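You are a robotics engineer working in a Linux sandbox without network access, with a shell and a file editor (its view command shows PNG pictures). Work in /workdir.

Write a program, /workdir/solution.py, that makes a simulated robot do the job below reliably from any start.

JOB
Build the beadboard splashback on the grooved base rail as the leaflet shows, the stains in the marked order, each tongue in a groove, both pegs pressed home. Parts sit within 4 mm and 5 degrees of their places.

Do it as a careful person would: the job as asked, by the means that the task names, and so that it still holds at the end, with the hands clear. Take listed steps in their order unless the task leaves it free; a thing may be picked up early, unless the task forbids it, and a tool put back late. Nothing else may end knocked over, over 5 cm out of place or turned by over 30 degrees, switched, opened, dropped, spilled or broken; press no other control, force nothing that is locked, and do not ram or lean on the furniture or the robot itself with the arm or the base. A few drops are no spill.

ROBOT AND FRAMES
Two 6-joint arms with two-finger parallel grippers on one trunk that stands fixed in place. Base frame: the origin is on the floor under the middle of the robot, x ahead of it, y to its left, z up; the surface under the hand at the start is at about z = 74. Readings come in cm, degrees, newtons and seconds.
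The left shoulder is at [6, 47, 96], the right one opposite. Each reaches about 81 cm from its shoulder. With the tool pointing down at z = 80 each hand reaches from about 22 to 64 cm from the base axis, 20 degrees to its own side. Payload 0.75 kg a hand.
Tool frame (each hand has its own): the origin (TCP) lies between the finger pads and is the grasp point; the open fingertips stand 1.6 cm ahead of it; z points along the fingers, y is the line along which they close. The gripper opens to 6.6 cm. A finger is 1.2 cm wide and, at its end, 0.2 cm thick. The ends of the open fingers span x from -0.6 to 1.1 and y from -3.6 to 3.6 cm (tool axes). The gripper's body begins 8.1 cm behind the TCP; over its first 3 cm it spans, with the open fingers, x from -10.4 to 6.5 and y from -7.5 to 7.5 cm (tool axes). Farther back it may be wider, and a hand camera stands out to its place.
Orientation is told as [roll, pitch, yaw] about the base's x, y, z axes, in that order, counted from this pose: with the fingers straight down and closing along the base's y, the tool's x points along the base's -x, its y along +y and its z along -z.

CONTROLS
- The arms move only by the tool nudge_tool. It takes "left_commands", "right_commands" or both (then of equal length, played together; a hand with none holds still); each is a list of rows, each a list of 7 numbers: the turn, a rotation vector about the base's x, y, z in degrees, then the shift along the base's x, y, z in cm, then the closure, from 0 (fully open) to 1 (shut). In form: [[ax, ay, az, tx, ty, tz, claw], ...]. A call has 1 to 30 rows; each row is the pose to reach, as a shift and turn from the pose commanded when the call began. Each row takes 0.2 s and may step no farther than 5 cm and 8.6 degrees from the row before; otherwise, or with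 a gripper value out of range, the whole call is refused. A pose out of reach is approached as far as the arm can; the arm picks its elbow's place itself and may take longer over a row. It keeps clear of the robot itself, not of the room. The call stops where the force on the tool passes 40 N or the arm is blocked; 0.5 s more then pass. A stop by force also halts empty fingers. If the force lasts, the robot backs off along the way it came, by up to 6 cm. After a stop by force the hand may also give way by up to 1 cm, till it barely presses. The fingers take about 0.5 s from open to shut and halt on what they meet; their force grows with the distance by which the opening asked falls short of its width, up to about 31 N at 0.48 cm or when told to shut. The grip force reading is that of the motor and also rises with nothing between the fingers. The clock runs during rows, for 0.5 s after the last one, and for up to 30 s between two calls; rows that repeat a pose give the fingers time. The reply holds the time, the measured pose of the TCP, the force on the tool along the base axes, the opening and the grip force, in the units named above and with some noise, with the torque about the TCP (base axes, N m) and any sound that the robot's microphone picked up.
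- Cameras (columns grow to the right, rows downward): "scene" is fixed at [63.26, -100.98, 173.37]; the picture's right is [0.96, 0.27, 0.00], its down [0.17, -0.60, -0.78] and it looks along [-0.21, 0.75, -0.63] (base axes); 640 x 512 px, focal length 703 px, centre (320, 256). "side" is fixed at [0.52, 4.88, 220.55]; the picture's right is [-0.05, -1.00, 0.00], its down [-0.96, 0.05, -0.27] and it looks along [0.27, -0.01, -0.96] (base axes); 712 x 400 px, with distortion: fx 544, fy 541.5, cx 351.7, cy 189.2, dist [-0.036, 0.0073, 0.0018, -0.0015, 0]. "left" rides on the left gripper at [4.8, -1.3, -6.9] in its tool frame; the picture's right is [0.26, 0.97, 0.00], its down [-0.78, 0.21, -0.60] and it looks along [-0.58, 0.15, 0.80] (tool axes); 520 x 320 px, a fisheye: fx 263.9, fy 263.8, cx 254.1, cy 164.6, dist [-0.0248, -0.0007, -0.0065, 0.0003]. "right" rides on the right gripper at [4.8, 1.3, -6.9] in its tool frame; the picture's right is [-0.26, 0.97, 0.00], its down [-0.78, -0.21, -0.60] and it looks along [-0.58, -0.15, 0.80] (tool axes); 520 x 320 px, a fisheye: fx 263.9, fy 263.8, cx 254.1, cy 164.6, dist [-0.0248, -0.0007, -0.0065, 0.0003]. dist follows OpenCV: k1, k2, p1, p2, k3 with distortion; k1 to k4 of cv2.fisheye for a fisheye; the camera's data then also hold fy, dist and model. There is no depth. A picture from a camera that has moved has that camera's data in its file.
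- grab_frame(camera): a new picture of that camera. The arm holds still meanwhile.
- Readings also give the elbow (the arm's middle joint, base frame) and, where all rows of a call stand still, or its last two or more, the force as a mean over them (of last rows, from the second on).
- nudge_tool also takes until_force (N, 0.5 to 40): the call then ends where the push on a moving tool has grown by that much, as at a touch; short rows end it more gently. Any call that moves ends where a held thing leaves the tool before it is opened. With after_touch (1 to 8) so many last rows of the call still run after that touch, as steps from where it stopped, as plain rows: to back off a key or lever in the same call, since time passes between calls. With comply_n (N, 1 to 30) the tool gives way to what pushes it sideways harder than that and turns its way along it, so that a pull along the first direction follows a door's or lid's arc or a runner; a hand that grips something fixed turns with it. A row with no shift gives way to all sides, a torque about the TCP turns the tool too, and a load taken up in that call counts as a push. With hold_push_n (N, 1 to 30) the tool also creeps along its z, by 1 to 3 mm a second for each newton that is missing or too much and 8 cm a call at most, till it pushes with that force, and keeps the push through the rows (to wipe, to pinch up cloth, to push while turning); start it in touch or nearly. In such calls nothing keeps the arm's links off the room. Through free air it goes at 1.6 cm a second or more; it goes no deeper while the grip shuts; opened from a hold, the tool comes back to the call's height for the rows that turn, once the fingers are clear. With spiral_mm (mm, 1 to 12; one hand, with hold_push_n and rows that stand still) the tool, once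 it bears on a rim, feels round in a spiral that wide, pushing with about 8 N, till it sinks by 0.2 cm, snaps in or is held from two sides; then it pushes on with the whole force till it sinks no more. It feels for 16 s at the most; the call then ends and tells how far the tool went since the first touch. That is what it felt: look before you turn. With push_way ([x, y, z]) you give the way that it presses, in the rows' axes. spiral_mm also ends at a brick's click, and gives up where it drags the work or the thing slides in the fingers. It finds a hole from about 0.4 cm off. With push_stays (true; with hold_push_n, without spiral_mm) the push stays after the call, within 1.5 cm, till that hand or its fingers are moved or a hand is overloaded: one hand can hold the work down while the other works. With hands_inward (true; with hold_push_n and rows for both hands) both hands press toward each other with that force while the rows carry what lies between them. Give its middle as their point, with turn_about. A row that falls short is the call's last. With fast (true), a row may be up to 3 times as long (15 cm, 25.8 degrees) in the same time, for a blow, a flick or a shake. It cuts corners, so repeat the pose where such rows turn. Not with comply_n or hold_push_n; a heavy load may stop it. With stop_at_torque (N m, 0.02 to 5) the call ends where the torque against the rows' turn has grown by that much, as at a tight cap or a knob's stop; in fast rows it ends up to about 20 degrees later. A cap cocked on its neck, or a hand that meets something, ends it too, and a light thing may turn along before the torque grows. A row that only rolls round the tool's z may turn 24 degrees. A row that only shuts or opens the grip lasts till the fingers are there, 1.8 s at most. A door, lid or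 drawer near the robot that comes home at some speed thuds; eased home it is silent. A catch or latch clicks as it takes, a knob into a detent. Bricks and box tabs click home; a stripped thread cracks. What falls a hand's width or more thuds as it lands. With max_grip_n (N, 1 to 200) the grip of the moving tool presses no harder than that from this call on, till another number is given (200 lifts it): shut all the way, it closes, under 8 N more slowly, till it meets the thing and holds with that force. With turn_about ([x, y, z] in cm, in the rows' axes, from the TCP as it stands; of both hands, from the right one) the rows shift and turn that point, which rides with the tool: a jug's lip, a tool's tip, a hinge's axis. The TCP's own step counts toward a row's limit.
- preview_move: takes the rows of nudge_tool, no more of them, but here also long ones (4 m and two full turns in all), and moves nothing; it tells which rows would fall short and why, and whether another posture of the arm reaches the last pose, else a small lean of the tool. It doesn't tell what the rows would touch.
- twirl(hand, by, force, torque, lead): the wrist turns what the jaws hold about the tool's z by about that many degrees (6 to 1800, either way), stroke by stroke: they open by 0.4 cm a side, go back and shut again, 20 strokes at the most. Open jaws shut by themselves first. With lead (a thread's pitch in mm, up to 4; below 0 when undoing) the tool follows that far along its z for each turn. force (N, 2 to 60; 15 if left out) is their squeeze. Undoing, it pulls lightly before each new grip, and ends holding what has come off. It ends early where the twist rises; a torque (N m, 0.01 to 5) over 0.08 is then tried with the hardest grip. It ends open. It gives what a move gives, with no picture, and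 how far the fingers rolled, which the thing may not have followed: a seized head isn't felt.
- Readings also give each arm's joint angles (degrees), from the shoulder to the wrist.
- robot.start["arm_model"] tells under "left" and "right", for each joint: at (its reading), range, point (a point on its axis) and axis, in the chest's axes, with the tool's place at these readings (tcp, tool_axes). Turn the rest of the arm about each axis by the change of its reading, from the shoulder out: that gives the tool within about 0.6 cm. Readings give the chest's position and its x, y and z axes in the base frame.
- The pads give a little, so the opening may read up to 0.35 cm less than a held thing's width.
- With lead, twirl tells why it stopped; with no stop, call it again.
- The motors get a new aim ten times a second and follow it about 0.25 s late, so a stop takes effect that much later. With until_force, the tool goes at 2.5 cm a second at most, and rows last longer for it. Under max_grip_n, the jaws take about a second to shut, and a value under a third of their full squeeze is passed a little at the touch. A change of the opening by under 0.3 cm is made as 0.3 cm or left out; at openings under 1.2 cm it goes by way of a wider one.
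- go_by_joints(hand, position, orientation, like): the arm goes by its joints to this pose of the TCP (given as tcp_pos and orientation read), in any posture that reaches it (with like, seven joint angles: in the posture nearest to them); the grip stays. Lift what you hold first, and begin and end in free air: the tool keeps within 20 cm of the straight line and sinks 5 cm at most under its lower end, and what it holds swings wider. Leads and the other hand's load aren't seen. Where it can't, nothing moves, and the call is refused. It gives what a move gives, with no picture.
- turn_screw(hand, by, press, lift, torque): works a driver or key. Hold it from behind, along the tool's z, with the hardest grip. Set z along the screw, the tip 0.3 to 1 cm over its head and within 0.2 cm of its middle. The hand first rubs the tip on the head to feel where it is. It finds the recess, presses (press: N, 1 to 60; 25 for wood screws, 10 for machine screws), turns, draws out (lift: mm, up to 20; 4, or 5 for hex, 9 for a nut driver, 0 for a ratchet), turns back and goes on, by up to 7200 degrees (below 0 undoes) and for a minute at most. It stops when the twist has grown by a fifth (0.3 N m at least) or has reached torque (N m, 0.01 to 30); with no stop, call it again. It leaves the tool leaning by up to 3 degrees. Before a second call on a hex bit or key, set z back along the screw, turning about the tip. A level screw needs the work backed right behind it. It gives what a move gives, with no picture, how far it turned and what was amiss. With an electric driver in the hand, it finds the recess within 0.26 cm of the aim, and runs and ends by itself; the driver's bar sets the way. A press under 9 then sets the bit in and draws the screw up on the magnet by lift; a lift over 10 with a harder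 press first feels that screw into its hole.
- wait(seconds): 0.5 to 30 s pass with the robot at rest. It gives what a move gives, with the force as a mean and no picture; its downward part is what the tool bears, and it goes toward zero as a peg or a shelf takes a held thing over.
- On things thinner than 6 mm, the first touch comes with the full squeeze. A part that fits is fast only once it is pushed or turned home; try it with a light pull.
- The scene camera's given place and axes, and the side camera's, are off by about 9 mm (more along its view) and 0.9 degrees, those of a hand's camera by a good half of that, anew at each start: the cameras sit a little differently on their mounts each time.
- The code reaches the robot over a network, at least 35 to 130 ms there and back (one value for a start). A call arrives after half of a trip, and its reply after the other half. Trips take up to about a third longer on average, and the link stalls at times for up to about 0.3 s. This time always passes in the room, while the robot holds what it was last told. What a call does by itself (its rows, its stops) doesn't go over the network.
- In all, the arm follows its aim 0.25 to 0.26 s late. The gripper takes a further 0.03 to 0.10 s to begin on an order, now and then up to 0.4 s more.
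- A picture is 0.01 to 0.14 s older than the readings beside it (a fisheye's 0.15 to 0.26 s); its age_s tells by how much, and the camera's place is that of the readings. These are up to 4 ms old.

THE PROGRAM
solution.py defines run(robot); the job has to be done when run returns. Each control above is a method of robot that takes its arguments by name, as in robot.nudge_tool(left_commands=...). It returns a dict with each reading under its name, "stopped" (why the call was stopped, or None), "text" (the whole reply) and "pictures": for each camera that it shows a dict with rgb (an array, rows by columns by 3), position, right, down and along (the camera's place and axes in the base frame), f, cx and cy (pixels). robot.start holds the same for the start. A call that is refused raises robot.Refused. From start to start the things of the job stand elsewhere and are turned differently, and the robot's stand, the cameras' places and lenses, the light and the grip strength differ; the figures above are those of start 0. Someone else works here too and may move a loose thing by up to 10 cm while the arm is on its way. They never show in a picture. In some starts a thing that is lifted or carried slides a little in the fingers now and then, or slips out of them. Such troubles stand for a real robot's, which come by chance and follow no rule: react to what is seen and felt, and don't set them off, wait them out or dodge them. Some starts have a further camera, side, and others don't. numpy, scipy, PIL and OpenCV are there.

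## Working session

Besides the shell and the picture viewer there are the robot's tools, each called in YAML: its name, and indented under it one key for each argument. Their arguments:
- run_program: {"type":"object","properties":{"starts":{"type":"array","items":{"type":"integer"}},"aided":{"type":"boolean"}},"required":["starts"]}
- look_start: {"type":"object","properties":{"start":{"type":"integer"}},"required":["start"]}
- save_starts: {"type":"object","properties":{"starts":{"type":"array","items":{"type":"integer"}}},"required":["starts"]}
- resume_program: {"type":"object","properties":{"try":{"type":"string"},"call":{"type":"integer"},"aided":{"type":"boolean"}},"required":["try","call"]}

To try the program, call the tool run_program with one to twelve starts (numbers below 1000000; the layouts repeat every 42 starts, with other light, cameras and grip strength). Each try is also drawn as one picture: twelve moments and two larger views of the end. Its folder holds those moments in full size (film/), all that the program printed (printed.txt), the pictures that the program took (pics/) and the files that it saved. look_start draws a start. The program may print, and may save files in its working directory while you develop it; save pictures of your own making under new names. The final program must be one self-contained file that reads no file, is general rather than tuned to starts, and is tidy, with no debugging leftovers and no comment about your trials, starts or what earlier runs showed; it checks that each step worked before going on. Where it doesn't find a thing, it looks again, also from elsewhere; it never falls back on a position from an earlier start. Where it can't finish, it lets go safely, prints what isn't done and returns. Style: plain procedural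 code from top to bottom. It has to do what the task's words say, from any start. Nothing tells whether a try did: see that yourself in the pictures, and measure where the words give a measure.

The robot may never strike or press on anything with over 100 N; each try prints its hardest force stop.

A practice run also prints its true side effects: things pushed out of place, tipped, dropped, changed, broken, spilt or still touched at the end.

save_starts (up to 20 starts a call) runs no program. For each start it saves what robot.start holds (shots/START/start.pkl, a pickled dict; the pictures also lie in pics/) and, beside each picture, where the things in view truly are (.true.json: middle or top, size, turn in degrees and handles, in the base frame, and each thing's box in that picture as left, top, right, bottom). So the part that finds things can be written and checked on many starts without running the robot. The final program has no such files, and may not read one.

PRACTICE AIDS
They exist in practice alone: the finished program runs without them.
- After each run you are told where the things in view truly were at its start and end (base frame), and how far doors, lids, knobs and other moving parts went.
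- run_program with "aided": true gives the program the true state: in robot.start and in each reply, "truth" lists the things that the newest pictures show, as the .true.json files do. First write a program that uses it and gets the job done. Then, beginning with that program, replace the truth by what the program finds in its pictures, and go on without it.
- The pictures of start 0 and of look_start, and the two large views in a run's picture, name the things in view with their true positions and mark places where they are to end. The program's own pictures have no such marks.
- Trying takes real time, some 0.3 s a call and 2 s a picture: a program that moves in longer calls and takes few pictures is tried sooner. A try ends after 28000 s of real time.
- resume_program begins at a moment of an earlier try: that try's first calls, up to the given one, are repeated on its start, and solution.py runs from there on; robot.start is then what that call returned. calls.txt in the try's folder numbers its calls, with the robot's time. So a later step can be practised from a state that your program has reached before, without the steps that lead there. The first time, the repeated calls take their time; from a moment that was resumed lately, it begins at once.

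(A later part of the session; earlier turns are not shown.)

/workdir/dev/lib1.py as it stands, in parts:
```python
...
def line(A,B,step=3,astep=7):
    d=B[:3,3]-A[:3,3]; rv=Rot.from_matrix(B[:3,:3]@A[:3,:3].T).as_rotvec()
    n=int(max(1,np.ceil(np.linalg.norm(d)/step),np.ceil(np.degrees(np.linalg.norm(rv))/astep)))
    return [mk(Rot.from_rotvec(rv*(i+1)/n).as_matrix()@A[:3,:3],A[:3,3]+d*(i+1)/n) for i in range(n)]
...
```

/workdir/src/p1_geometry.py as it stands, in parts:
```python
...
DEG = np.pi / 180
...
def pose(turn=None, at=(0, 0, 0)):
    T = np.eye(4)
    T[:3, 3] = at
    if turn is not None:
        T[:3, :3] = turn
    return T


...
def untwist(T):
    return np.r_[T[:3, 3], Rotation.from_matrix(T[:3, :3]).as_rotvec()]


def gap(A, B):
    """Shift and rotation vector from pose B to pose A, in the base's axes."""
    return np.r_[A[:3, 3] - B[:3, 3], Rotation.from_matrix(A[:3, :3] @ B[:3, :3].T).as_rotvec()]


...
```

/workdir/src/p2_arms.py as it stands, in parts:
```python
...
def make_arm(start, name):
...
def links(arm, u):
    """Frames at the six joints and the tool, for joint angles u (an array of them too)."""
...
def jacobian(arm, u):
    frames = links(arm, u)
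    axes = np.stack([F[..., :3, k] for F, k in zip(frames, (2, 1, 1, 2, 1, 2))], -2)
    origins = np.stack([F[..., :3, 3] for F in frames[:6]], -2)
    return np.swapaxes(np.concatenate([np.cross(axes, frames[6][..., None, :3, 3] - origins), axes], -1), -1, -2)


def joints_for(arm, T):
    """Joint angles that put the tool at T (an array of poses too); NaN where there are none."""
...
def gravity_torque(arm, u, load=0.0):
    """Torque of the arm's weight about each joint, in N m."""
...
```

```bash
cd /workdir; cat > dev/t6.py <<'E'
import pickle
exec(open('src/p1_geometry.py').read()+open('src/p2_arms.py').read())
np.set_printoptions(precision=3,suppress=True,linewidth=200)
ims=[]
for s in (1,2):
    st,P,L,_=pickle.load(open(f'runs/007_start{s}/data.pkl','rb'))
    for h in('left','right'):
        a=make_arm(st,h); R=[r for r in L if r['h']==h]
        u=np.array([r['u'] for r in R]); c=np.array([r['U'][-1] for r in R]); lag=(c-u)/DEG
        tau=np.array([jacobian(a,r['u']).T@r['w']/100 for r in R]); g=gravity_torque(a,u)
        du=np.diff(np.r_[[a.joints],u],axis=0)/DEG; tag=np.array([r['tag'] for r in R])
        print(s,h); row=[]
        for j in range(6):
            A=np.c_[tau[:,j],g[:,j],np.ones(len(R))]; k,*_=np.linalg.lstsq(A,lag[:,j],rcond=None); res=lag[:,j]-A@k
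            b=(tag=='big')&(abs(du[:,j])>3); sg=np.sign(du[b,j]); A2=np.c_[sg,sg*abs(g[b,j]),g[b,j],np.ones(b.sum())]; k2,*_=np.linalg.lstsq(A2,lag[b,j],rcond=None)
            print(' J',j+1,'lag~tau,g,1',k,'res',res.std().round(3),'| big',k2,(lag[b,j]-A2@k2).std().round(3),'wait',abs(du[tag=='wait',j]).max().round(2))
            im=np.full((240,320,3),255,np.uint8); cv2.line(im,(0,120),(320,120),(200,200,200)); cv2.line(im,(160,0),(160,240),(200,200,200))
            for yy in(-1,1): cv2.line(im,(0,120+60*yy),(320,120+60*yy),(230,230,230))
            for d,l,t in zip(du[:,j],lag[:,j],tag): cv2.circle(im,(int(160+28*np.arcsinh(d*2)),int(120-60*l)),2,(0,0,255) if t=='big' else (255,0,0),-1)
            row.append(cv2.copyMakeBorder(im,1,1,1,1,0))
        ims.append(np.hstack(row))
cv2.imwrite('v/m.png',np.vstack(ims))
print({k:v for k,v in P[0][1].items() if k!='rgb'})
E
python3 dev/t6.py
```

```text
1 left
 J 1 lag~tau,g,1 [-0.205  0.    -0.14 ] res 0.546 | big [ 0.296  0.     0.    -0.065] 0.424 wait 0.13
 J 2 lag~tau,g,1 [-0.018 -0.047 -0.459] res 0.982 | big [ 0.501  0.027 -0.249  0.842] 0.932 wait 0.27
 J 3 lag~tau,g,1 [-0.167 -0.439  2.225] res 1.557 | big [-8.737  2.624 -1.073  4.467] 1.533 wait 0.52
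 J 4 lag~tau,g,1 [-0.656 -0.064  0.255] res 1.125 | big [0.469 0.501 1.421 0.5  ] 0.997 wait 0.15
 J 5 lag~tau,g,1 [ 0.075  1.325 -1.072] res 1.442 | big [-0.548  4.077  1.322 -1.062] 1.427 wait 0.38
 J 6 lag~tau,g,1 [ -3.078 -18.643  -0.167] res 0.834 | big [  0.135  14.838 -26.267  -0.188] 0.819 wait 0.23
1 right
 J 1 lag~tau,g,1 [-0.182  0.     0.041] res 0.53 | big [0.354 0.    0.    0.1  ] 0.423 wait 0.05
 J 2 lag~tau,g,1 [-0.112 -0.128 -0.249] res 0.878 | big [ 0.836 -0.046 -0.226  0.512] 0.616 wait 0.2
 J 3 lag~tau,g,1 [ 0.001 -0.852  4.363] res 1.483 | big [-5.57   1.561 -2.362  9.86 ] 1.398 wait 0.34
 J 4 lag~tau,g,1 [ 0.42  -3.52  -0.032] res 1.722 | big [ 0.66  -0.732 -3.929  0.106] 1.669 wait 0.27
 J 5 lag~tau,g,1 [-0.2   -0.073 -1.624] res 1.466 | big [-0.342  5.099  3.407 -1.941] 1.358 wait 0.34
 J 6 lag~tau,g,1 [ 0.261  6.818 -0.176] res 1.769 | big [-0.161  3.082 12.818 -0.174] 1.81 wait 0.14
2 left
 J 1 lag~tau,g,1 [-0.067  0.    -0.205] res 0.52 | big [ 0.221  0.     0.    -0.236] 0.456 wait 0.07
 J 2 lag~tau,g,1 [ 0.074 -0.094 -0.193] res 1.126 | big [ 2.888 -0.316 -0.384  2.306] 0.975 wait 0.19
 J 3 lag~tau,g,1 [-0.102 -1.135  5.311] res 1.886 | big [-5.127  1.398 -1.372  6.173] 1.911 wait 0.36
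 J 4 lag~tau,g,1 [-3.022 -1.052  0.164] res 1.914 | big [ 0.106  1.653 -0.494  0.241] 1.883 wait 0.26
 J 5 lag~tau,g,1 [-0.069 -0.629 -1.388] res 1.658 | big [ 0.17   5.436  5.667 -1.803] 1.627 wait 0.19
 J 6 lag~tau,g,1 [ 3.795 -4.653 -0.182] res 1.844 | big [-0.592 21.15   0.134 -0.285] 1.669 wait 0.22
2 right
 J 1 lag~tau,g,1 [0.007 0.    0.173] res 0.447 | big [0.226 0.    0.    0.145] 0.386 wait 0.08
 J 2 lag~tau,g,1 [-0.138 -0.    -0.474] res 0.749 | big [ 1.765 -0.142 -0.322  1.826] 0.575 wait 0.31
 J 3 lag~tau,g,1 [-0.122  0.178 -0.32 ] res 0.997 | big [ 0.286  0.031 -0.037  0.422] 0.964 wait 0.59
 J 4 lag~tau,g,1 [ 0.399  1.473 -0.793] res 1.219 | big [ 0.551  0.982  3.022 -0.801] 1.16 wait 0.25
 J 5 lag~tau,g,1 [-0.12  -2.841 -0.685] res 1.15 | big [-0.086  1.928 -1.008 -0.671] 1.17 wait 0.23
 J 6 lag~tau,g,1 [ -1.995 -28.823   0.413] res 0.923 | big [  0.517 -18.2   -37.762   0.402] 0.879 wait 0.22
{'position': array([ 37.37,   1.16, 104.03]), 'right': array([-0.832,  0.544, -0.111]), 'down': array([0.326, 0.641, 0.695]), 'along': array([ 0.449,  0.542, -0.71 ]), 'f': 263.9, 'cx': 254.1, 'cy': 164.6, 'fy': 263.8, 'dist': array([-0.025, -0.001, -0.006,  0.   ]), 'model': 'fisheye', 'age_s': 0.166}
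```

View /workdir/v/m.png

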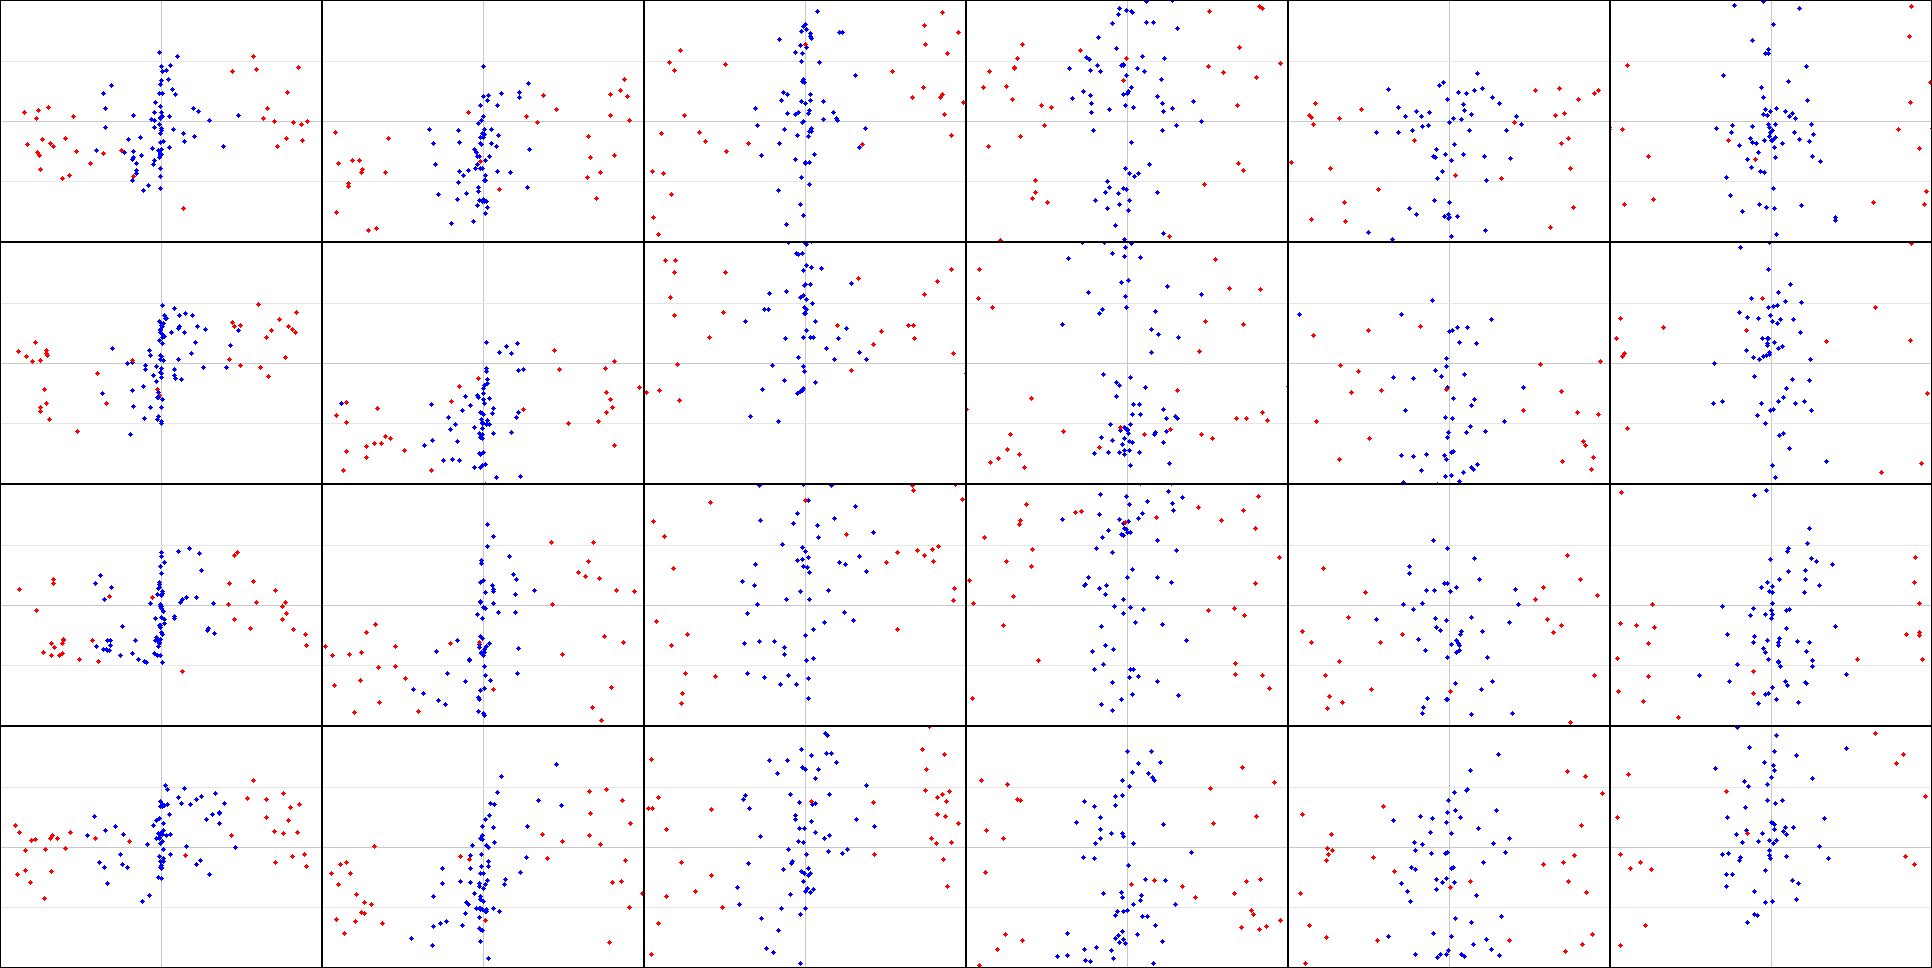

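```bash
cd /workdir; cat > dev/t7.py <<'E'
import pickle
exec(open('src/p1_geometry.py').read()+open('src/p2_arms.py').read())
np.set_printoptions(precision=2,suppress=True,linewidth=200)
st,P,L,_=pickle.load(open(f'runs/007_start1/data.pkl','rb'))
h='left';a=make_arm(st,h); R=[r for r in L if r['h']==h]; tp=0
for r in R[:34]:
    C=links(a,r['U'][-1])[-1]; T=links(a,r['u'])[-1]; g=gap(C,T); B=untwist(inv(T)@C)
    print(r['tag'][:3],len(r['U']),round(r['t']-tp,1),g[:3],g[3:]/DEG,'body',B[3:]/DEG,'lag',(r['U'][-1]-r['u'])/DEG,'tau',jacobian(a,r['u']).T@r['w']/100); tp=r['t']
E
python3 dev/t7.py
```

```text
big 11 3.8 [-0.33  0.31 -0.35] [ 0.99 -0.61  0.23] body [-1.11 -0.4  -0.04] lag [-0.33 -1.03  1.59  1.17 -0.96 -0.45] tau [-0.32 -0.16 -2.11 -0.3  -1.36 -0.08]
big 15 6.6 [ 0.01 -0.22 -0.01] [-0.94 -0.03  0.77] body [ 0.14  0.94 -0.75] lag [ 0.15  0.01 -0.2  -0.82 -0.3  -0.76] tau [ 0.86  0.82  3.06 -0.12  2.1   0.12]
wai 1 2.1 [-0.02 -0.21 -0.06] [-1.02  0.01  0.47] body [ 0.22  1.01 -0.45] lag [ 0.14 -0.14  0.12 -0.87 -0.56 -0.52] tau [ 1.07  1.05  2.86 -0.02  1.8   0.11]
sma 1 0.8 [-0.07 -0.12 -0.03] [-1.13  0.2   0.22] body [ 0.17  1.15 -0.15] lag [ 0.23 -0.38  0.44 -1.01 -0.67 -0.19] tau [ 0.46  0.67  2.84 -0.11  2.05  0.01]
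sma 1 0.9 [ 0.06 -0.15  0.39] [-1.86 -0.02  0.34] body [ 0.64  1.74 -0.37] lag [ 0.45 -0.6  -0.14 -1.32 -0.59 -0.08] tau [ 0.58  1.5   2.55 -0.    1.4   0.08]
big 24 5.5 [0.36 0.14 0.  ] [ 0.04 -1.57 -0.38] body [-1.49 -0.58  0.24] lag [-0.   -0.6   0.94  0.89 -1.67  0.28] tau [-0.09  0.94  3.04  0.01  2.43 -0.12]
sma 1 0.9 [ 0.13  0.26 -0.25] [ 0.79 -1.28  0.53] body [-1.4   0.12 -0.74] lag [-0.15 -0.6   1.47  1.21 -1.56 -0.84] tau [-0.07 -1.11 -1.07 -0.04 -0.33  0.06]
sma 1 0.8 [ 0.12  0.07 -0.33] [ 0.94 -1.6   0.16] body [-1.82  0.13 -0.38] lag [-0.47 -0.48  1.48  1.55 -1.86 -0.94] tau [ 0.06 -1.18 -0.39  0.02  0.31  0.12]
big 13 3.4 [-0.21 -0.27  0.13] [-0.21  0.09 -0.19] body [0.13 0.11 0.24] lag [-0.29 -0.02 -0.2  -0.25  0.13 -0.14] tau [-0.2   1.64  3.57  0.27  2.67  0.09]
sma 1 0.8 [-0.08 -0.13  0.4 ] [-0.31 -0.14 -0.09] body [ 0.29 -0.1   0.17] lag [-0.12 -0.22 -0.38 -0.16  0.28 -0.09] tau [-0.33  1.44  3.11  0.23  2.33  0.06]
sma 1 0.8 [-0.26 -0.11  0.51] [-0.1  -0.06 -0.23] body [ 0.04 -0.07  0.25] lag [-0.28 -0.48 -0.12 -0.07  0.48 -0.13] tau [ 0.59 -1.38 -2.65 -0.02 -1.8   0.11]
big 6 1.9 [-0.07 -0.09  0.7 ] [-0.28 -1.06 -0.01] body [ 0.17 -1.07 -0.19] lag [-0.43 -0.87  0.11  0.72  0.05 -0.65] tau [-0.63 -0.01 -2.94  0.04 -2.15 -0.  ]
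sma 1 0.8 [-0.15 -0.19  0.61] [-0.36 -0.75 -0.16] body [ 0.31 -0.79 -0.03] lag [-0.45 -0.72  0.01  0.41  0.08 -0.41] tau [-0.54 -0.43 -3.08  0.19 -2.02  0.04]
sma 1 0.8 [-0.25 -0.1   0.6 ] [-0.01 -0.6  -0.37] body [ 0.02 -0.65  0.27] lag [-0.53 -0.73  0.04  0.46  0.39 -0.2 ] tau [-0.08 -0.23 -2.76  0.25 -1.98 -0.1 ]
big 16 4.1 [0.27 0.11 0.15] [-1.88  0.18  0.72] body [-0.25  1.82 -0.85] lag [ 0.82 -0.86  0.97 -1.35 -1.44 -0.11] tau [ 0.65  1.21  3.6  -0.    2.78  0.07]
wai 1 2.1 [0.22 0.06 0.11] [-1.8   0.06  0.5 ] body [-0.1   1.75 -0.65] lag [ 0.69 -0.9   1.15 -1.21 -1.59 -0.06] tau [ 0.27  1.02  3.02 -0.14  2.3   0.02]
sma 1 0.8 [0.14 0.18 0.33] [-1.82 -0.06  0.75] body [-0.03  1.74 -0.92] lag [ 0.68 -1.35  1.52 -1.15 -1.56 -0.32] tau [-0.29 -0.86 -0.93  0.   -0.42  0.12]
sma 1 0.8 [-0.02  0.03  0.29] [-1.84 -0.    0.53] body [-0.04  1.78 -0.68] lag [ 0.45 -1.33  1.57 -1.2  -1.6  -0.32] tau [ 0.09 -0.4  -0.11  0.17  0.06  0.11]
big 19 4.5 [0.06 0.34 0.51] [ 0.31 -0.89  0.17] body [-0.59 -0.65 -0.39] lag [ 0.05 -0.8   0.39  0.81  0.04 -0.34] tau [-0.76  0.21 -2.57 -0.04 -1.99 -0.12]
sma 1 0.8 [-0.02  0.05  0.59] [-0.04 -0.92 -0.05] body [-0.26 -0.85 -0.24] lag [-0.21 -0.82  0.17  0.55  0.03 -0.31] tau [-0.73  0.4  -2.05 -0.05 -1.82 -0.09]
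sma 1 0.9 [0.26 0.18 0.75] [-0.02 -1.46  0.04] body [-0.46 -1.31 -0.46] lag [ 0.02 -0.85 -0.01  0.93 -0.19 -0.35] tau [-0.65  0.48 -1.   -0.25 -0.94 -0.07]
big 18 4.3 [-0.21 -0.16 -0.49] [-0.96  0.59 -0.14] body [-0.39  1.06 -0.03] lag [ 0.04  0.07  0.56 -0.71 -1.36 -0.04] tau [-0.09 -1.17 -1.28  0.4  -0.18  0.07]
sma 1 0.9 [-0.12 -0.28 -0.13] [-1.39  0.45 -0.5 ] body [-0.07  1.55  0.04] lag [ 0.09 -0.4   0.45 -0.73 -1.46  0.39] tau [-0.35 -0.06 -0.92  0.13 -0.53  0.04]
sma 1 0.8 [-0.25 -0.21 -0.42] [-1.18  0.65 -0.42] body [-0.29  1.38  0.12] lag [ 0.01 -0.14  0.69 -0.79 -1.59  0.17] tau [ 0.07 -0.73 -0.99  0.36 -0.26 -0.06]
big 15 3.7 [0.29 0.07 0.46] [-0.06 -0.53  0.12] body [-0.02 -0.55 -0.03] lag [ 0.21 -0.28 -0.39  0.36  0.3   0.  ] tau [-0.35  0.04 -2.58 -0.06 -1.47 -0.17]
sma 1 0.8 [-0.03 -0.5  -0.3 ] [ 0.53 -0.24 -0.69] body [-0.16 -0.04  0.89] lag [-0.58  0.9  -0.69  0.7   0.08 -0.23] tau [-0.31 -0.54  0.46 -0.22  0.43 -0.1 ]
sma 1 0.8 [ 0.16 -0.6   1.  ] [-0.8  -1.17 -0.21] body [ 0.65 -1.26  0.13] lag [-0.49 -0.36 -1.06  0.82  0.22 -0.68] tau [-0.04  1.89  0.53 -0.25 -0.1  -0.17]
big 18 4.4 [ 0.31 -0.06  0.13] [-0.26 -2.36  0.24] body [-2.31  0.5   0.3 ] lag [-0.28 -0.95  1.17  0.82 -2.52 -0.2 ] tau [-0.61  0.92  3.18  0.15  1.93 -0.06]
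wai 1 2.1 [ 0.28 -0.05  0.12] [-0.16 -2.4   0.24] body [-2.32  0.6   0.3 ] lag [-0.33 -1.    1.26  0.93 -2.56 -0.27] tau [-0.25  0.6   2.61  0.27  1.64 -0.03]
sma 1 0.8 [ 0.25  0.13 -0.14] [ 0.15 -2.19  0.13] body [-2.02  0.83  0.29] lag [-0.21 -0.87  1.5   1.07 -2.56 -0.1 ] tau [ 0.18 -0.04  1.65  0.11  1.2  -0.11]
sma 1 0.8 [ 0.04  0.2  -0.1 ] [ 0.21 -2.08  0.84] body [-2.06  0.79 -0.46] lag [-0.26 -1.31  2.14  1.04 -2.8  -0.86] tau [ 0.14 -0.9  -1.93 -0.17 -1.11  0.09]
big 3 1.3 [-0.3  -0.03  0.17] [-0.12 -2.37 -0.01] body [-2.34  0.35 -0.17] lag [-0.91 -1.78  2.07  1.22 -2.26 -1.31] tau [ 0.02 -0.09 -2.4   0.07 -1.74  0.15]
sma 1 0.8 [ 0.17 -0.02  0.4 ] [-0.76 -2.82  0.61] body [-2.88 -0.32 -0.71] lag [-0.34 -1.7   1.46  0.93 -2.49 -1.24] tau [-0.54  0.77 -1.14 -0.11 -1.14  0.11]
sma 1 0.8 [ 0.08 -0.    0.32] [-0.57 -2.71  0.66] body [-2.75 -0.17 -0.72] lag [-0.45 -1.68  1.61  1.02 -2.49 -1.38] tau [-0.17  0.33 -1.25  0.06 -0.96  0.15]
```

```bash
cd /workdir; cat > dev/t7.py <<'E'
import pickle
exec(open('src/p1_geometry.py').read()+open('src/p2_arms.py').read())
from scipy.optimize import least_squares
np.set_printoptions(precision=2,suppress=True,linewidth=200)
for s in(1,2):
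  st,P,L,_=pickle.load(open(f'runs/007_start{s}/data.pkl','rb'))
  for h in('left','right'):
    a=make_arm(st,h); R=[r for r in L if r['h']==h]; u=np.array([r['u'] for r in R]); du=np.diff(np.r_[[a.joints],u],axis=0)/DEG
    k=[i for i,r in enumerate(R) if r['tag']=='big']
    B=np.array([untwist(inv(links(a,R[i]['u'])[-1])@links(a,R[i]['U'][-1])[-1])[3:]/DEG for i in k])
    print(s,h,st[h+'_orientation']); print(B.T.round(1))
    if s==1 and h=='left':
        print(np.array([R[i]['u'] for i in k]).T.__mul__(1/DEG).round(0).astype(int)); print(np.array([R[i]['U'][-1]-R[i]['u'] for i in k]).T.__mul__(1/DEG).round(1))
E
python3 dev/t7.py
```

```text
1 left [1.0, 0.7, -0.2]
[[-1.1  0.1 -1.5  0.1  0.2 -0.2 -0.6 -0.4 -0.  -2.3 -2.3 -0.5 -2.2 -2.  -0.2 -0.3  0.4 -0.4 -0.2  0.5 -0.1 -3.4 -2.8 -3.2  0.3 -0.7 -0.  -0.9  0.9 -1.6 -1.3 -0.4 -3.  -0.8 -1. ]
 [-0.4  0.9 -0.6  0.1 -1.1  1.8 -0.7  1.1 -0.5  0.5  0.4 -0.9  1.4 -0.9  0.9 -0.2  0.7 -0.7  2.   1.1 -1.2  1.1  0.7  0.2 -0.1  1.9  2.1 -0.5  0.  -0.6 -0.5 -0.5 -0.4 -0.2 -0.3]
 [-0.  -0.7  0.2  0.2 -0.2 -0.9 -0.4 -0.  -0.   0.3 -0.2 -0.1  1.2 -0.1 -0.1  0.5 -0.8  0.9 -0.3  0.9  0.5  0.9 -0.8 -0.3 -0.1 -0.8  1.1 -0.6 -0.9  0.2 -0.6  0.4  0.5  0.1 -0.2]]
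[[ -11  -43  -31  -38  -52  -50  -40  -60  -49  -30  -35  -39  -41  -41  -44  -58  -24  -43  -36  -58  -31  -33  -62  -24  -41  -29  -43  -64  -43  -61  -45  -49  -58  -59  -11]
 [ -19   27   39   42   23   38   20   20   13   23   12   35   56    9    8   43   -5   37    8   46   47   24   36   30    9   37   48   52   26   26   17   40   25  -19  -19]
 [ 103   61   56   47   85   55   86  103  105   84   94   65   30   89  101   43  116   61  102   55   45   78   63   58   92   66   47   43   90   88   92   51   85  104  104]
 [  -1   15    0  -10   16   12   20   33   19  -14    1    4   -3    4   -4    9    6   -8   -9   -5   -4   -9   31   13    7    3  -20   39    2   31   21  -21   10   -1   -1]
 [  86  104   94  104   71   92   80   68   37   72   80   74  101   65   64  115   49   63   62   68  114   54   68  108   78   88   72   97   62   62   73   85   68   86   86]
 [   0 -109   35  -50  -53 -137  -26 -155  -57   83   66  -24  117   28  -91  -54  -95  -16 -135 -101  -27  107   58   84  -56 -159 -121  -18  -67   -6    4  -13   49    1    0]]
[[-0.3  0.1 -0.  -0.3 -0.4  0.8  0.   0.   0.2 -0.3 -0.9 -0.5 -0.5 -0.9  0.1 -0.4  0.9 -0.6  1.1  0.2 -0.  -0.5 -0.4 -0.1 -0.3  0.9  0.2 -0.5  0.5 -0.8 -0.4 -0.7 -1.  -1.5 -0. ]
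 [-1.   0.  -0.6 -0.  -0.9 -0.9 -0.8  0.1 -0.3 -0.9 -1.8  0.4 -3.9 -1.5  0.1  0.5 -0.2  0.4 -1.1  0.7 -1.1 -2.6 -1.3 -3.1 -0.7 -0.6 -0.3  0.2 -0.7  0.4 -0.9  0.1 -1.8 -0.7 -0.7]
 [ 1.6 -0.2  0.9 -0.2  0.1  1.   0.4  0.6 -0.4  1.2  2.1 -1.2  6.9  1.5  0.4 -0.8  0.3 -1.6  1.1 -1.9 -0.3  3.1  2.6  2.9  0.4  0.8  0.1 -0.5 -0.2 -0.4  0.8 -0.9  1.8  1.3  1.3]
 [ 1.2 -0.8  0.9 -0.3  0.7 -1.4  0.8 -0.7  0.4  0.8  1.2  0.9  0.3  1.8 -1.   0.3 -1.3  0.9 -1.9 -1.1  0.7  0.2  2.7  0.6 -0.1 -1.2 -2.   1.  -0.4  1.9  1.3  0.6  1.9  1.   1. ]
 [-1.  -0.3 -1.7  0.1  0.1 -1.4  0.  -1.4  0.3 -2.5 -2.3  0.2 -5.6 -1.6 -0.3  0.5 -0.7  0.5 -1.1  0.5  0.5 -4.2 -2.8 -2.9 -0.1 -1.8 -0.8  0.4  0.1 -0.  -0.4  0.1 -2.3 -0.8 -0.9]
 [-0.5 -0.8  0.3 -0.1 -0.6 -0.1 -0.3 -0.   0.  -0.2 -1.3 -0.8  0.9 -1.8  0.4  0.3  0.9 -0.1  1.7  1.4  0.6  0.3 -2.8 -0.1 -0.4  0.   1.9 -0.7 -0.1 -1.4 -1.4 -0.6 -1.2 -1.4 -0.3]]
1 right [-0.9, 0.7, 0.2]
[[ 1.1  1.3 -0.4  0.2 -0.3  1.7  1.5  2.5  1.6  2.1  2.6  0.9  2.1 -0.4  0.5  0.1  1.2 -0.4  2.3  2.6  0.5 -1.   1.9  3.1  2.6  2.1  2.3  2.3 -1.1  1.8  1.7  2.8  0.2  1.2  1.1]
 [-0.3 -0.6  1.6  1.8  0.  -0.4 -1.   0.7  0.9  0.6  1.2 -1.   1.7 -0.1 -0.8  2.9  2.8  1.2 -0.5  0.8 -1.2  1.2  0.1  1.8  1.2  2.5 -1.2  0.4  0.6  0.   2.  -0.5  1.  -0.  -0.2]
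 [-0.2 -1.2 -0.5  0.8 -0.2 -0.4  0.1 -0.1 -0.4  0.8  0.5  0.7 -0.8 -0.2 -0.   0.4 -0.4 -0.6 -0.1  0.2  0.9  0.6  0.1 -0.5 -0.9 -0.4  0.4 -0.5  0.9  0.3  0.   0.8  0.6 -0.1  0.4]]
2 left [1.1, 0.8, -0.3]
[[-1.4  0.4 -2.1 -2.5 -2.2 -0.  -1.2 -1.  -2.2 -2.6 -1.  -3.3 -2.9 -2.3 -0.1 -2.3  0.   0.2  0.9 -2.1 -0.8  0.3  0.  -0.3 -1.5 -1.2  0.3 -0.7 -0.9 -1.3  0.5 -0.7 -2.8 -1.2 -1.3]
 [-0.4  1.  -0.9 -0.5 -1.2 -0.  -0.8 -1.7 -0.8 -0.8  2.5  0.9  0.6  0.   0.1  1.  -1.   1.7  0.9 -0.9 -0.7  1.5  2.2 -0.7 -0.2 -0.9  0.2 -0.9 -0.8  2.7  0.2 -0.4 -0.  -0.3 -0.3]
 [-0.1 -0.6 -0.   0.7 -1.1 -0.9  0.3 -0.6  0.2 -0.2  0.   0.  -0.2 -0.2 -0.7 -0.1  0.2 -0.8  0.7  0.4 -0.2 -0.8 -0.5 -0.1  0.8 -1.  -0.7  0.3  0.6 -0.1  1.1  0.2  0.4 -0.3 -0.5]]
2 right [-0.6, 1.1, 0.2]
[[ 0.6 -0.8 -1.  -0.2 -0.4 -0.6  2.2  1.8 -0.9  1.4  1.3  1.8 -0.6  2.3  1.5  1.3  1.9  1.9  0.4  2.2  1.8 -0.9 -0.2  1.9  2.7  2.   1.9 -0.2 -0.9  1.7  0.7  0.9 -0.8  0.5  0.6]
 [ 0.1  1.7  1.6  1.5  2.1 -0.8  1.3  0.8 -0.3 -1.5  1.4  0.4  0.7  0.3  2.5 -0.3  1.   1.2 -0.   0.2  0.1  0.7  0.1  0.8  0.9  0.4 -0.3  0.3  0.5  0.4 -0.9 -0.4  0.8  0.3 -0. ]
 [-0.3  0.9 -0.4 -0.7  0.1 -0.2  0.5  0.5  0.3 -0.5 -0.5  1.3  0.2 -0.7 -0.6 -0.  -0.2  0.   1.3  0.2  0.9  1.   0.3 -0.1 -0.7  1.   0.   1.3  1.  -0.2  0.7  0.3  1.  -0.4  0.2]]
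```

```bash
cd /workdir; cat > dev/t7.py <<'E'
import pickle
exec(open('src/p1_geometry.py').read()+open('src/p2_arms.py').read())
from scipy.optimize import least_squares
np.set_printoptions(precision=3,suppress=True,linewidth=200)
ims=[];OUT=[]
for s in(1,2):
  st,P,L,_=pickle.load(open(f'runs/007_start{s}/data.pkl','rb'))
  for h in('left','right'):
    a=make_arm(st,h); R=[r for r in L if r['h']==h]; u=np.array([r['u'] for r in R]); du=np.diff(np.r_[[a.joints],u],axis=0)/DEG
    C=links(a,np.array([r['U'][-1] for r in R]))[-1]; g=gravity_torque(a,u); tag=np.array([r['tag'] for r in R]); T0=links(a,a.joints)[-1]
    def lagof(v):
        X=C@pose(Rotation.from_rotvec(v[3:]).as_matrix()); X[:,:3,3]+=v[:3]; return (joints_for(a,X)-u)/DEG
    def res(v,pr=False):
        lag=np.nan_to_num(lagof(v)); o=[]
        for j in range(6):
            b=(tag=='big')&(abs(du[:,j])>3)&(u[:,2]>36*DEG); sg=np.sign(du[b,j]); A=np.c_[sg,g[b,j]] if j in(1,2,3,4) else sg[:,None]
            k,*_=np.linalg.lstsq(A,lag[b,j],rcond=None); o.append(lag[b,j]-A@k)
            if pr: print('  J',j+1,k,o[-1].std().round(3))
        return np.concatenate(o)
    v=least_squares(res,np.zeros(6)).x; T=T0@pose(Rotation.from_rotvec(v[3:]).as_matrix())
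    print(s,h,'cmd0',T0[:3,3]+v[:3],v[:3],Rotation.from_matrix(T[:3,:3]@np.diag([-1.,1,-1])).as_euler('xyz',degrees=True),'lag0',(joints_for(a,pose(T[:3,:3],T0[:3,3]+v[:3]))-a.joints)/DEG); res(v,True)
    lag=lagof(v); row=[]; OUT.append((a,R,u,du,lag,g,tag))
    for j in range(6):
            im=np.full((240,320,3),255,np.uint8); cv2.line(im,(0,120),(320,120),(200,200,200)); cv2.line(im,(160,0),(160,240),(200,200,200))
            for yy in(-1,1): cv2.line(im,(0,120+80*yy),(320,120+80*yy),(230,230,230))
            for d,l,t in zip(du[:,j],np.nan_to_num(lag[:,j]),tag): cv2.circle(im,(int(160+28*np.arcsinh(d*2)),int(120-80*l)),2,{'big':(0,0,255),'small':(255,0,0),'wait':(0,160,0)}[t],-1)
            row.append(cv2.copyMakeBorder(im,1,1,1,1,0))
    ims.append(np.hstack(row))
cv2.imwrite('v/m.png',np.vstack(ims)); pickle.dump(OUT,open('dev/lag.pkl','wb'))
E
python3 dev/t7.py
```

```text
1 left cmd0 [ 32.132  14.961 101.487] [ 0.101 -0.139  0.826] [-0.164 -0.092 -0.208] lag0 [ 0.045 -0.794 -0.493 -0.12  -0.119  0.057]
  J 1 [0.302] 0.128
  J 2 [ 0.705 -0.145] 0.189
  J 3 [ 0.509 -0.161] 0.304
  J 4 [ 0.146 -0.602] 0.152
  J 5 [ 0.131 -0.767] 0.198
  J 6 [0.417] 0.155
1 right cmd0 [ 32.348 -14.181  99.975] [0.077 0.187 0.774] [ 0.118 -0.16   0.217] lag0 [ 0.092 -0.751 -0.435 -0.03  -0.159  0.088]
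  J 1 [0.308] 0.118
  J 2 [ 0.735 -0.148] 0.181
  J 3 [ 0.561 -0.139] 0.275
  J 4 [ 0.109 -1.026] 0.26
  J 5 [ 0.129 -1.065] 0.227
  J 6 [0.424] 0.237Traceback (most recent call last):
  File "/workdir/dev/t7.py", line 26, in <module>
    for d,l,t in zip(du[:,j],np.nan_to_num(lag[:,j]),tag): cv2.circle(im,(int(160+28*np.arcsinh(d*2)),int(120-80*l)),2,{'big':(0,0,255),'small':(255,0,0),'wait':(0,160,0)}[t],-1)
                                                                                                                       ~~~~~~~~~~~~~~~~~~~~~~~~~~~~~~~~~~~~~~~~~~~~~~~~~~~~^^^
KeyError: np.str_('part')
```

View /workdir/v/m.png

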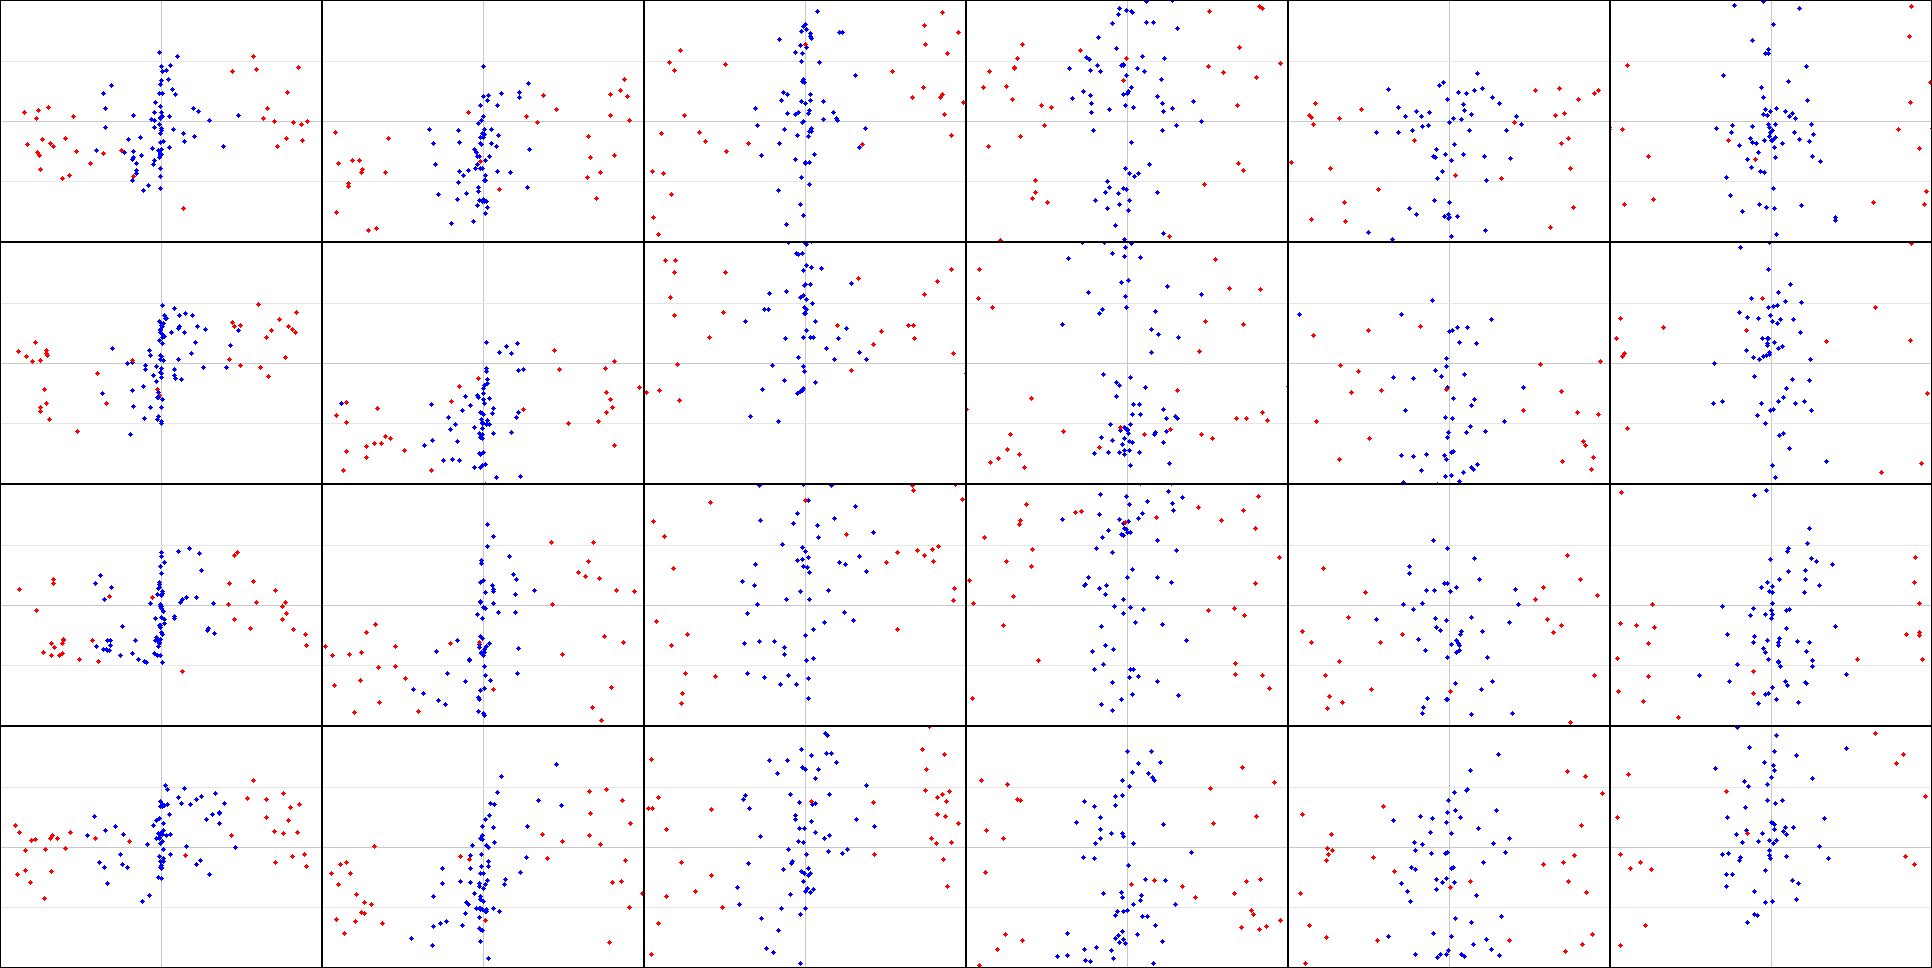

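```bash
cd /workdir; cat > dev/t7.py <<'E'
import pickle
exec(open('src/p1_geometry.py').read()+open('src/p2_arms.py').read())
from scipy.optimize import least_squares
np.set_printoptions(precision=3,suppress=True,linewidth=200)
ims=[];OUT=[]
for s in(1,2):
  st,P,L,_=pickle.load(open(f'runs/007_start{s}/data.pkl','rb'))
  for h in('left','right'):
    a=make_arm(st,h); R=[r for r in L if r['h']==h]; u=np.array([r['u'] for r in R]); du=np.diff(np.r_[[a.joints],u],axis=0)/DEG
    C=links(a,np.array([r['U'][-1] for r in R]))[-1]; g=gravity_torque(a,u); tag=np.array([r['tag'] for r in R]); T0=links(a,a.joints)[-1]
    E=T0[:3,:3].T@np.diag([-1.,1,-1])
    def lagof(v):
        X=C@pose(E); X[:,:3,3]+=v[:3]; return (joints_for(a,X)-u)/DEG
    K=np.zeros(6)
    def res(v,pr=False):
        lag=np.nan_to_num(lagof(v)); o=[]
        for j in range(6):
            b=(tag!='part')&(abs(du[:,j])>.25)&(u[:,2]>36*DEG); sg=np.sign(du[b,j]); big=(tag[b]=='big')*sg; A=np.c_[sg,big,g[b,j],sg*abs(g[b,j])] if j in(1,2,3,4) else np.c_[sg,big]
            k,*_=np.linalg.lstsq(A,lag[b,j],rcond=None); o.append(lag[b,j]-A@k)
            if j in (1,2,3,4): K[j]=k[2]
            if pr: print('  J',j+1,k,o[-1].std().round(3),b.sum())
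        return np.concatenate(o)
    v=least_squares(res,np.zeros(3)).x
    print(s,h,'cmd0',T0[:3,3]+v[:3],v[:3],'lag0',(joints_for(a,pose(np.diag([-1.,1,-1]),T0[:3,3]+v[:3]))-a.joints)/DEG,g[0]); res(v,True)
    lag=lagof(v); row=[]; OUT.append((a,R,u,du,lag,g,tag)); lag=lag-K*g
    for j in range(6):
            im=np.full((240,320,3),255,np.uint8); cv2.line(im,(0,120),(320,120),(200,200,200)); cv2.line(im,(160,0),(160,240),(200,200,200))
            for yy in(-1,-.5,.5,1): cv2.line(im,(0,int(120+100*yy)),(320,int(120+100*yy)),(220,220,220))
            for d,l,t in zip(du[:,j],np.nan_to_num(lag[:,j]),tag): cv2.circle(im,(int(160+22*np.arcsinh(d*8)),int(120-100*l)),2,{'big':(0,0,255),'small':(255,0,0),'wait':(0,160,0),'part':(0,0,0)}[t],-1)
            row.append(cv2.copyMakeBorder(im,1,1,1,1,0))
    ims.append(np.hstack(row))
cv2.imwrite('v/m.png',np.vstack(ims)); pickle.dump(OUT,open('dev/lag.pkl','wb'))
E
python3 dev/t7.py
```

```text
1 left cmd0 [ 32.201  15.025 101.447] [ 0.17  -0.074  0.786] lag0 [ 0.159 -0.672 -0.585 -0.087  0.035 -0.04 ] [ 0.     2.707  3.676  0.014  0.208 -0.002]
  J 1 [0.238 0.034] 0.171 61
  J 2 [-0.046  0.017 -0.153  0.099] 0.266 59
  J 3 [-0.352  0.145 -0.182  0.213] 0.339 58
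  J 4 [ 0.109  0.009 -0.471  0.33 ] 0.188 71
  J 5 [ 0.02   0.049 -0.39   0.477] 0.24 77
  J 6 [0.256 0.108] 0.242 67
1 right cmd0 [ 32.349 -14.228 100.047] [0.077 0.14  0.846] lag0 [ 0.028 -0.71  -0.631  0.021  0.189  0.234] [ 0.     2.671  3.677 -0.013  0.21   0.002]
  J 1 [0.283 0.04 ] 0.132 62
  J 2 [ 0.128 -0.026 -0.172  0.09 ] 0.224 57
  J 3 [ 0.769  0.094 -0.159 -0.111] 0.316 59
  J 4 [ 0.073  0.07  -0.771  0.152] 0.271 70
  J 5 [ 0.043  0.073 -0.34   0.466] 0.263 71
  J 6 [0.217 0.135] 0.289 68
2 left cmd0 [ 35.111   4.594 101.869] [0.139 0.008 1.147] lag0 [ 0.118 -0.793 -0.844  0.036  0.261 -0.187] [ 0.     2.683  3.671  0.02   0.208 -0.002]
  J 1 [0.191 0.057] 0.113 63
  J 2 [ 0.313  0.006 -0.15   0.06 ] 0.167 51
  J 3 [ 0.243  0.119 -0.189  0.034] 0.29 69
  J 4 [ 0.16   0.009 -0.514  0.004] 0.257 74
  J 5 [ 0.084  0.102 -0.386 -0.121] 0.292 76
  J 6 [0.216 0.143] 0.239 71
2 right cmd0 [ 41.696 -28.797 103.352] [0.116 0.024 0.762] lag0 [-0.062 -0.721 -0.499  0.034 -0.033  0.145] [ 0.     2.653  3.681 -0.006  0.214  0.001]
  J 1 [0.206 0.063] 0.111 66
  J 2 [ 0.114  0.063 -0.146  0.083] 0.22 57
  J 3 [ 0.624  0.097 -0.184 -0.051] 0.223 74
  J 4 [ 0.118  0.019 -0.533  0.334] 0.181 75
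  J 5 [ 0.161 -0.008 -0.615 -0.237] 0.195 78
  J 6 [0.29  0.204] 0.203 79
```

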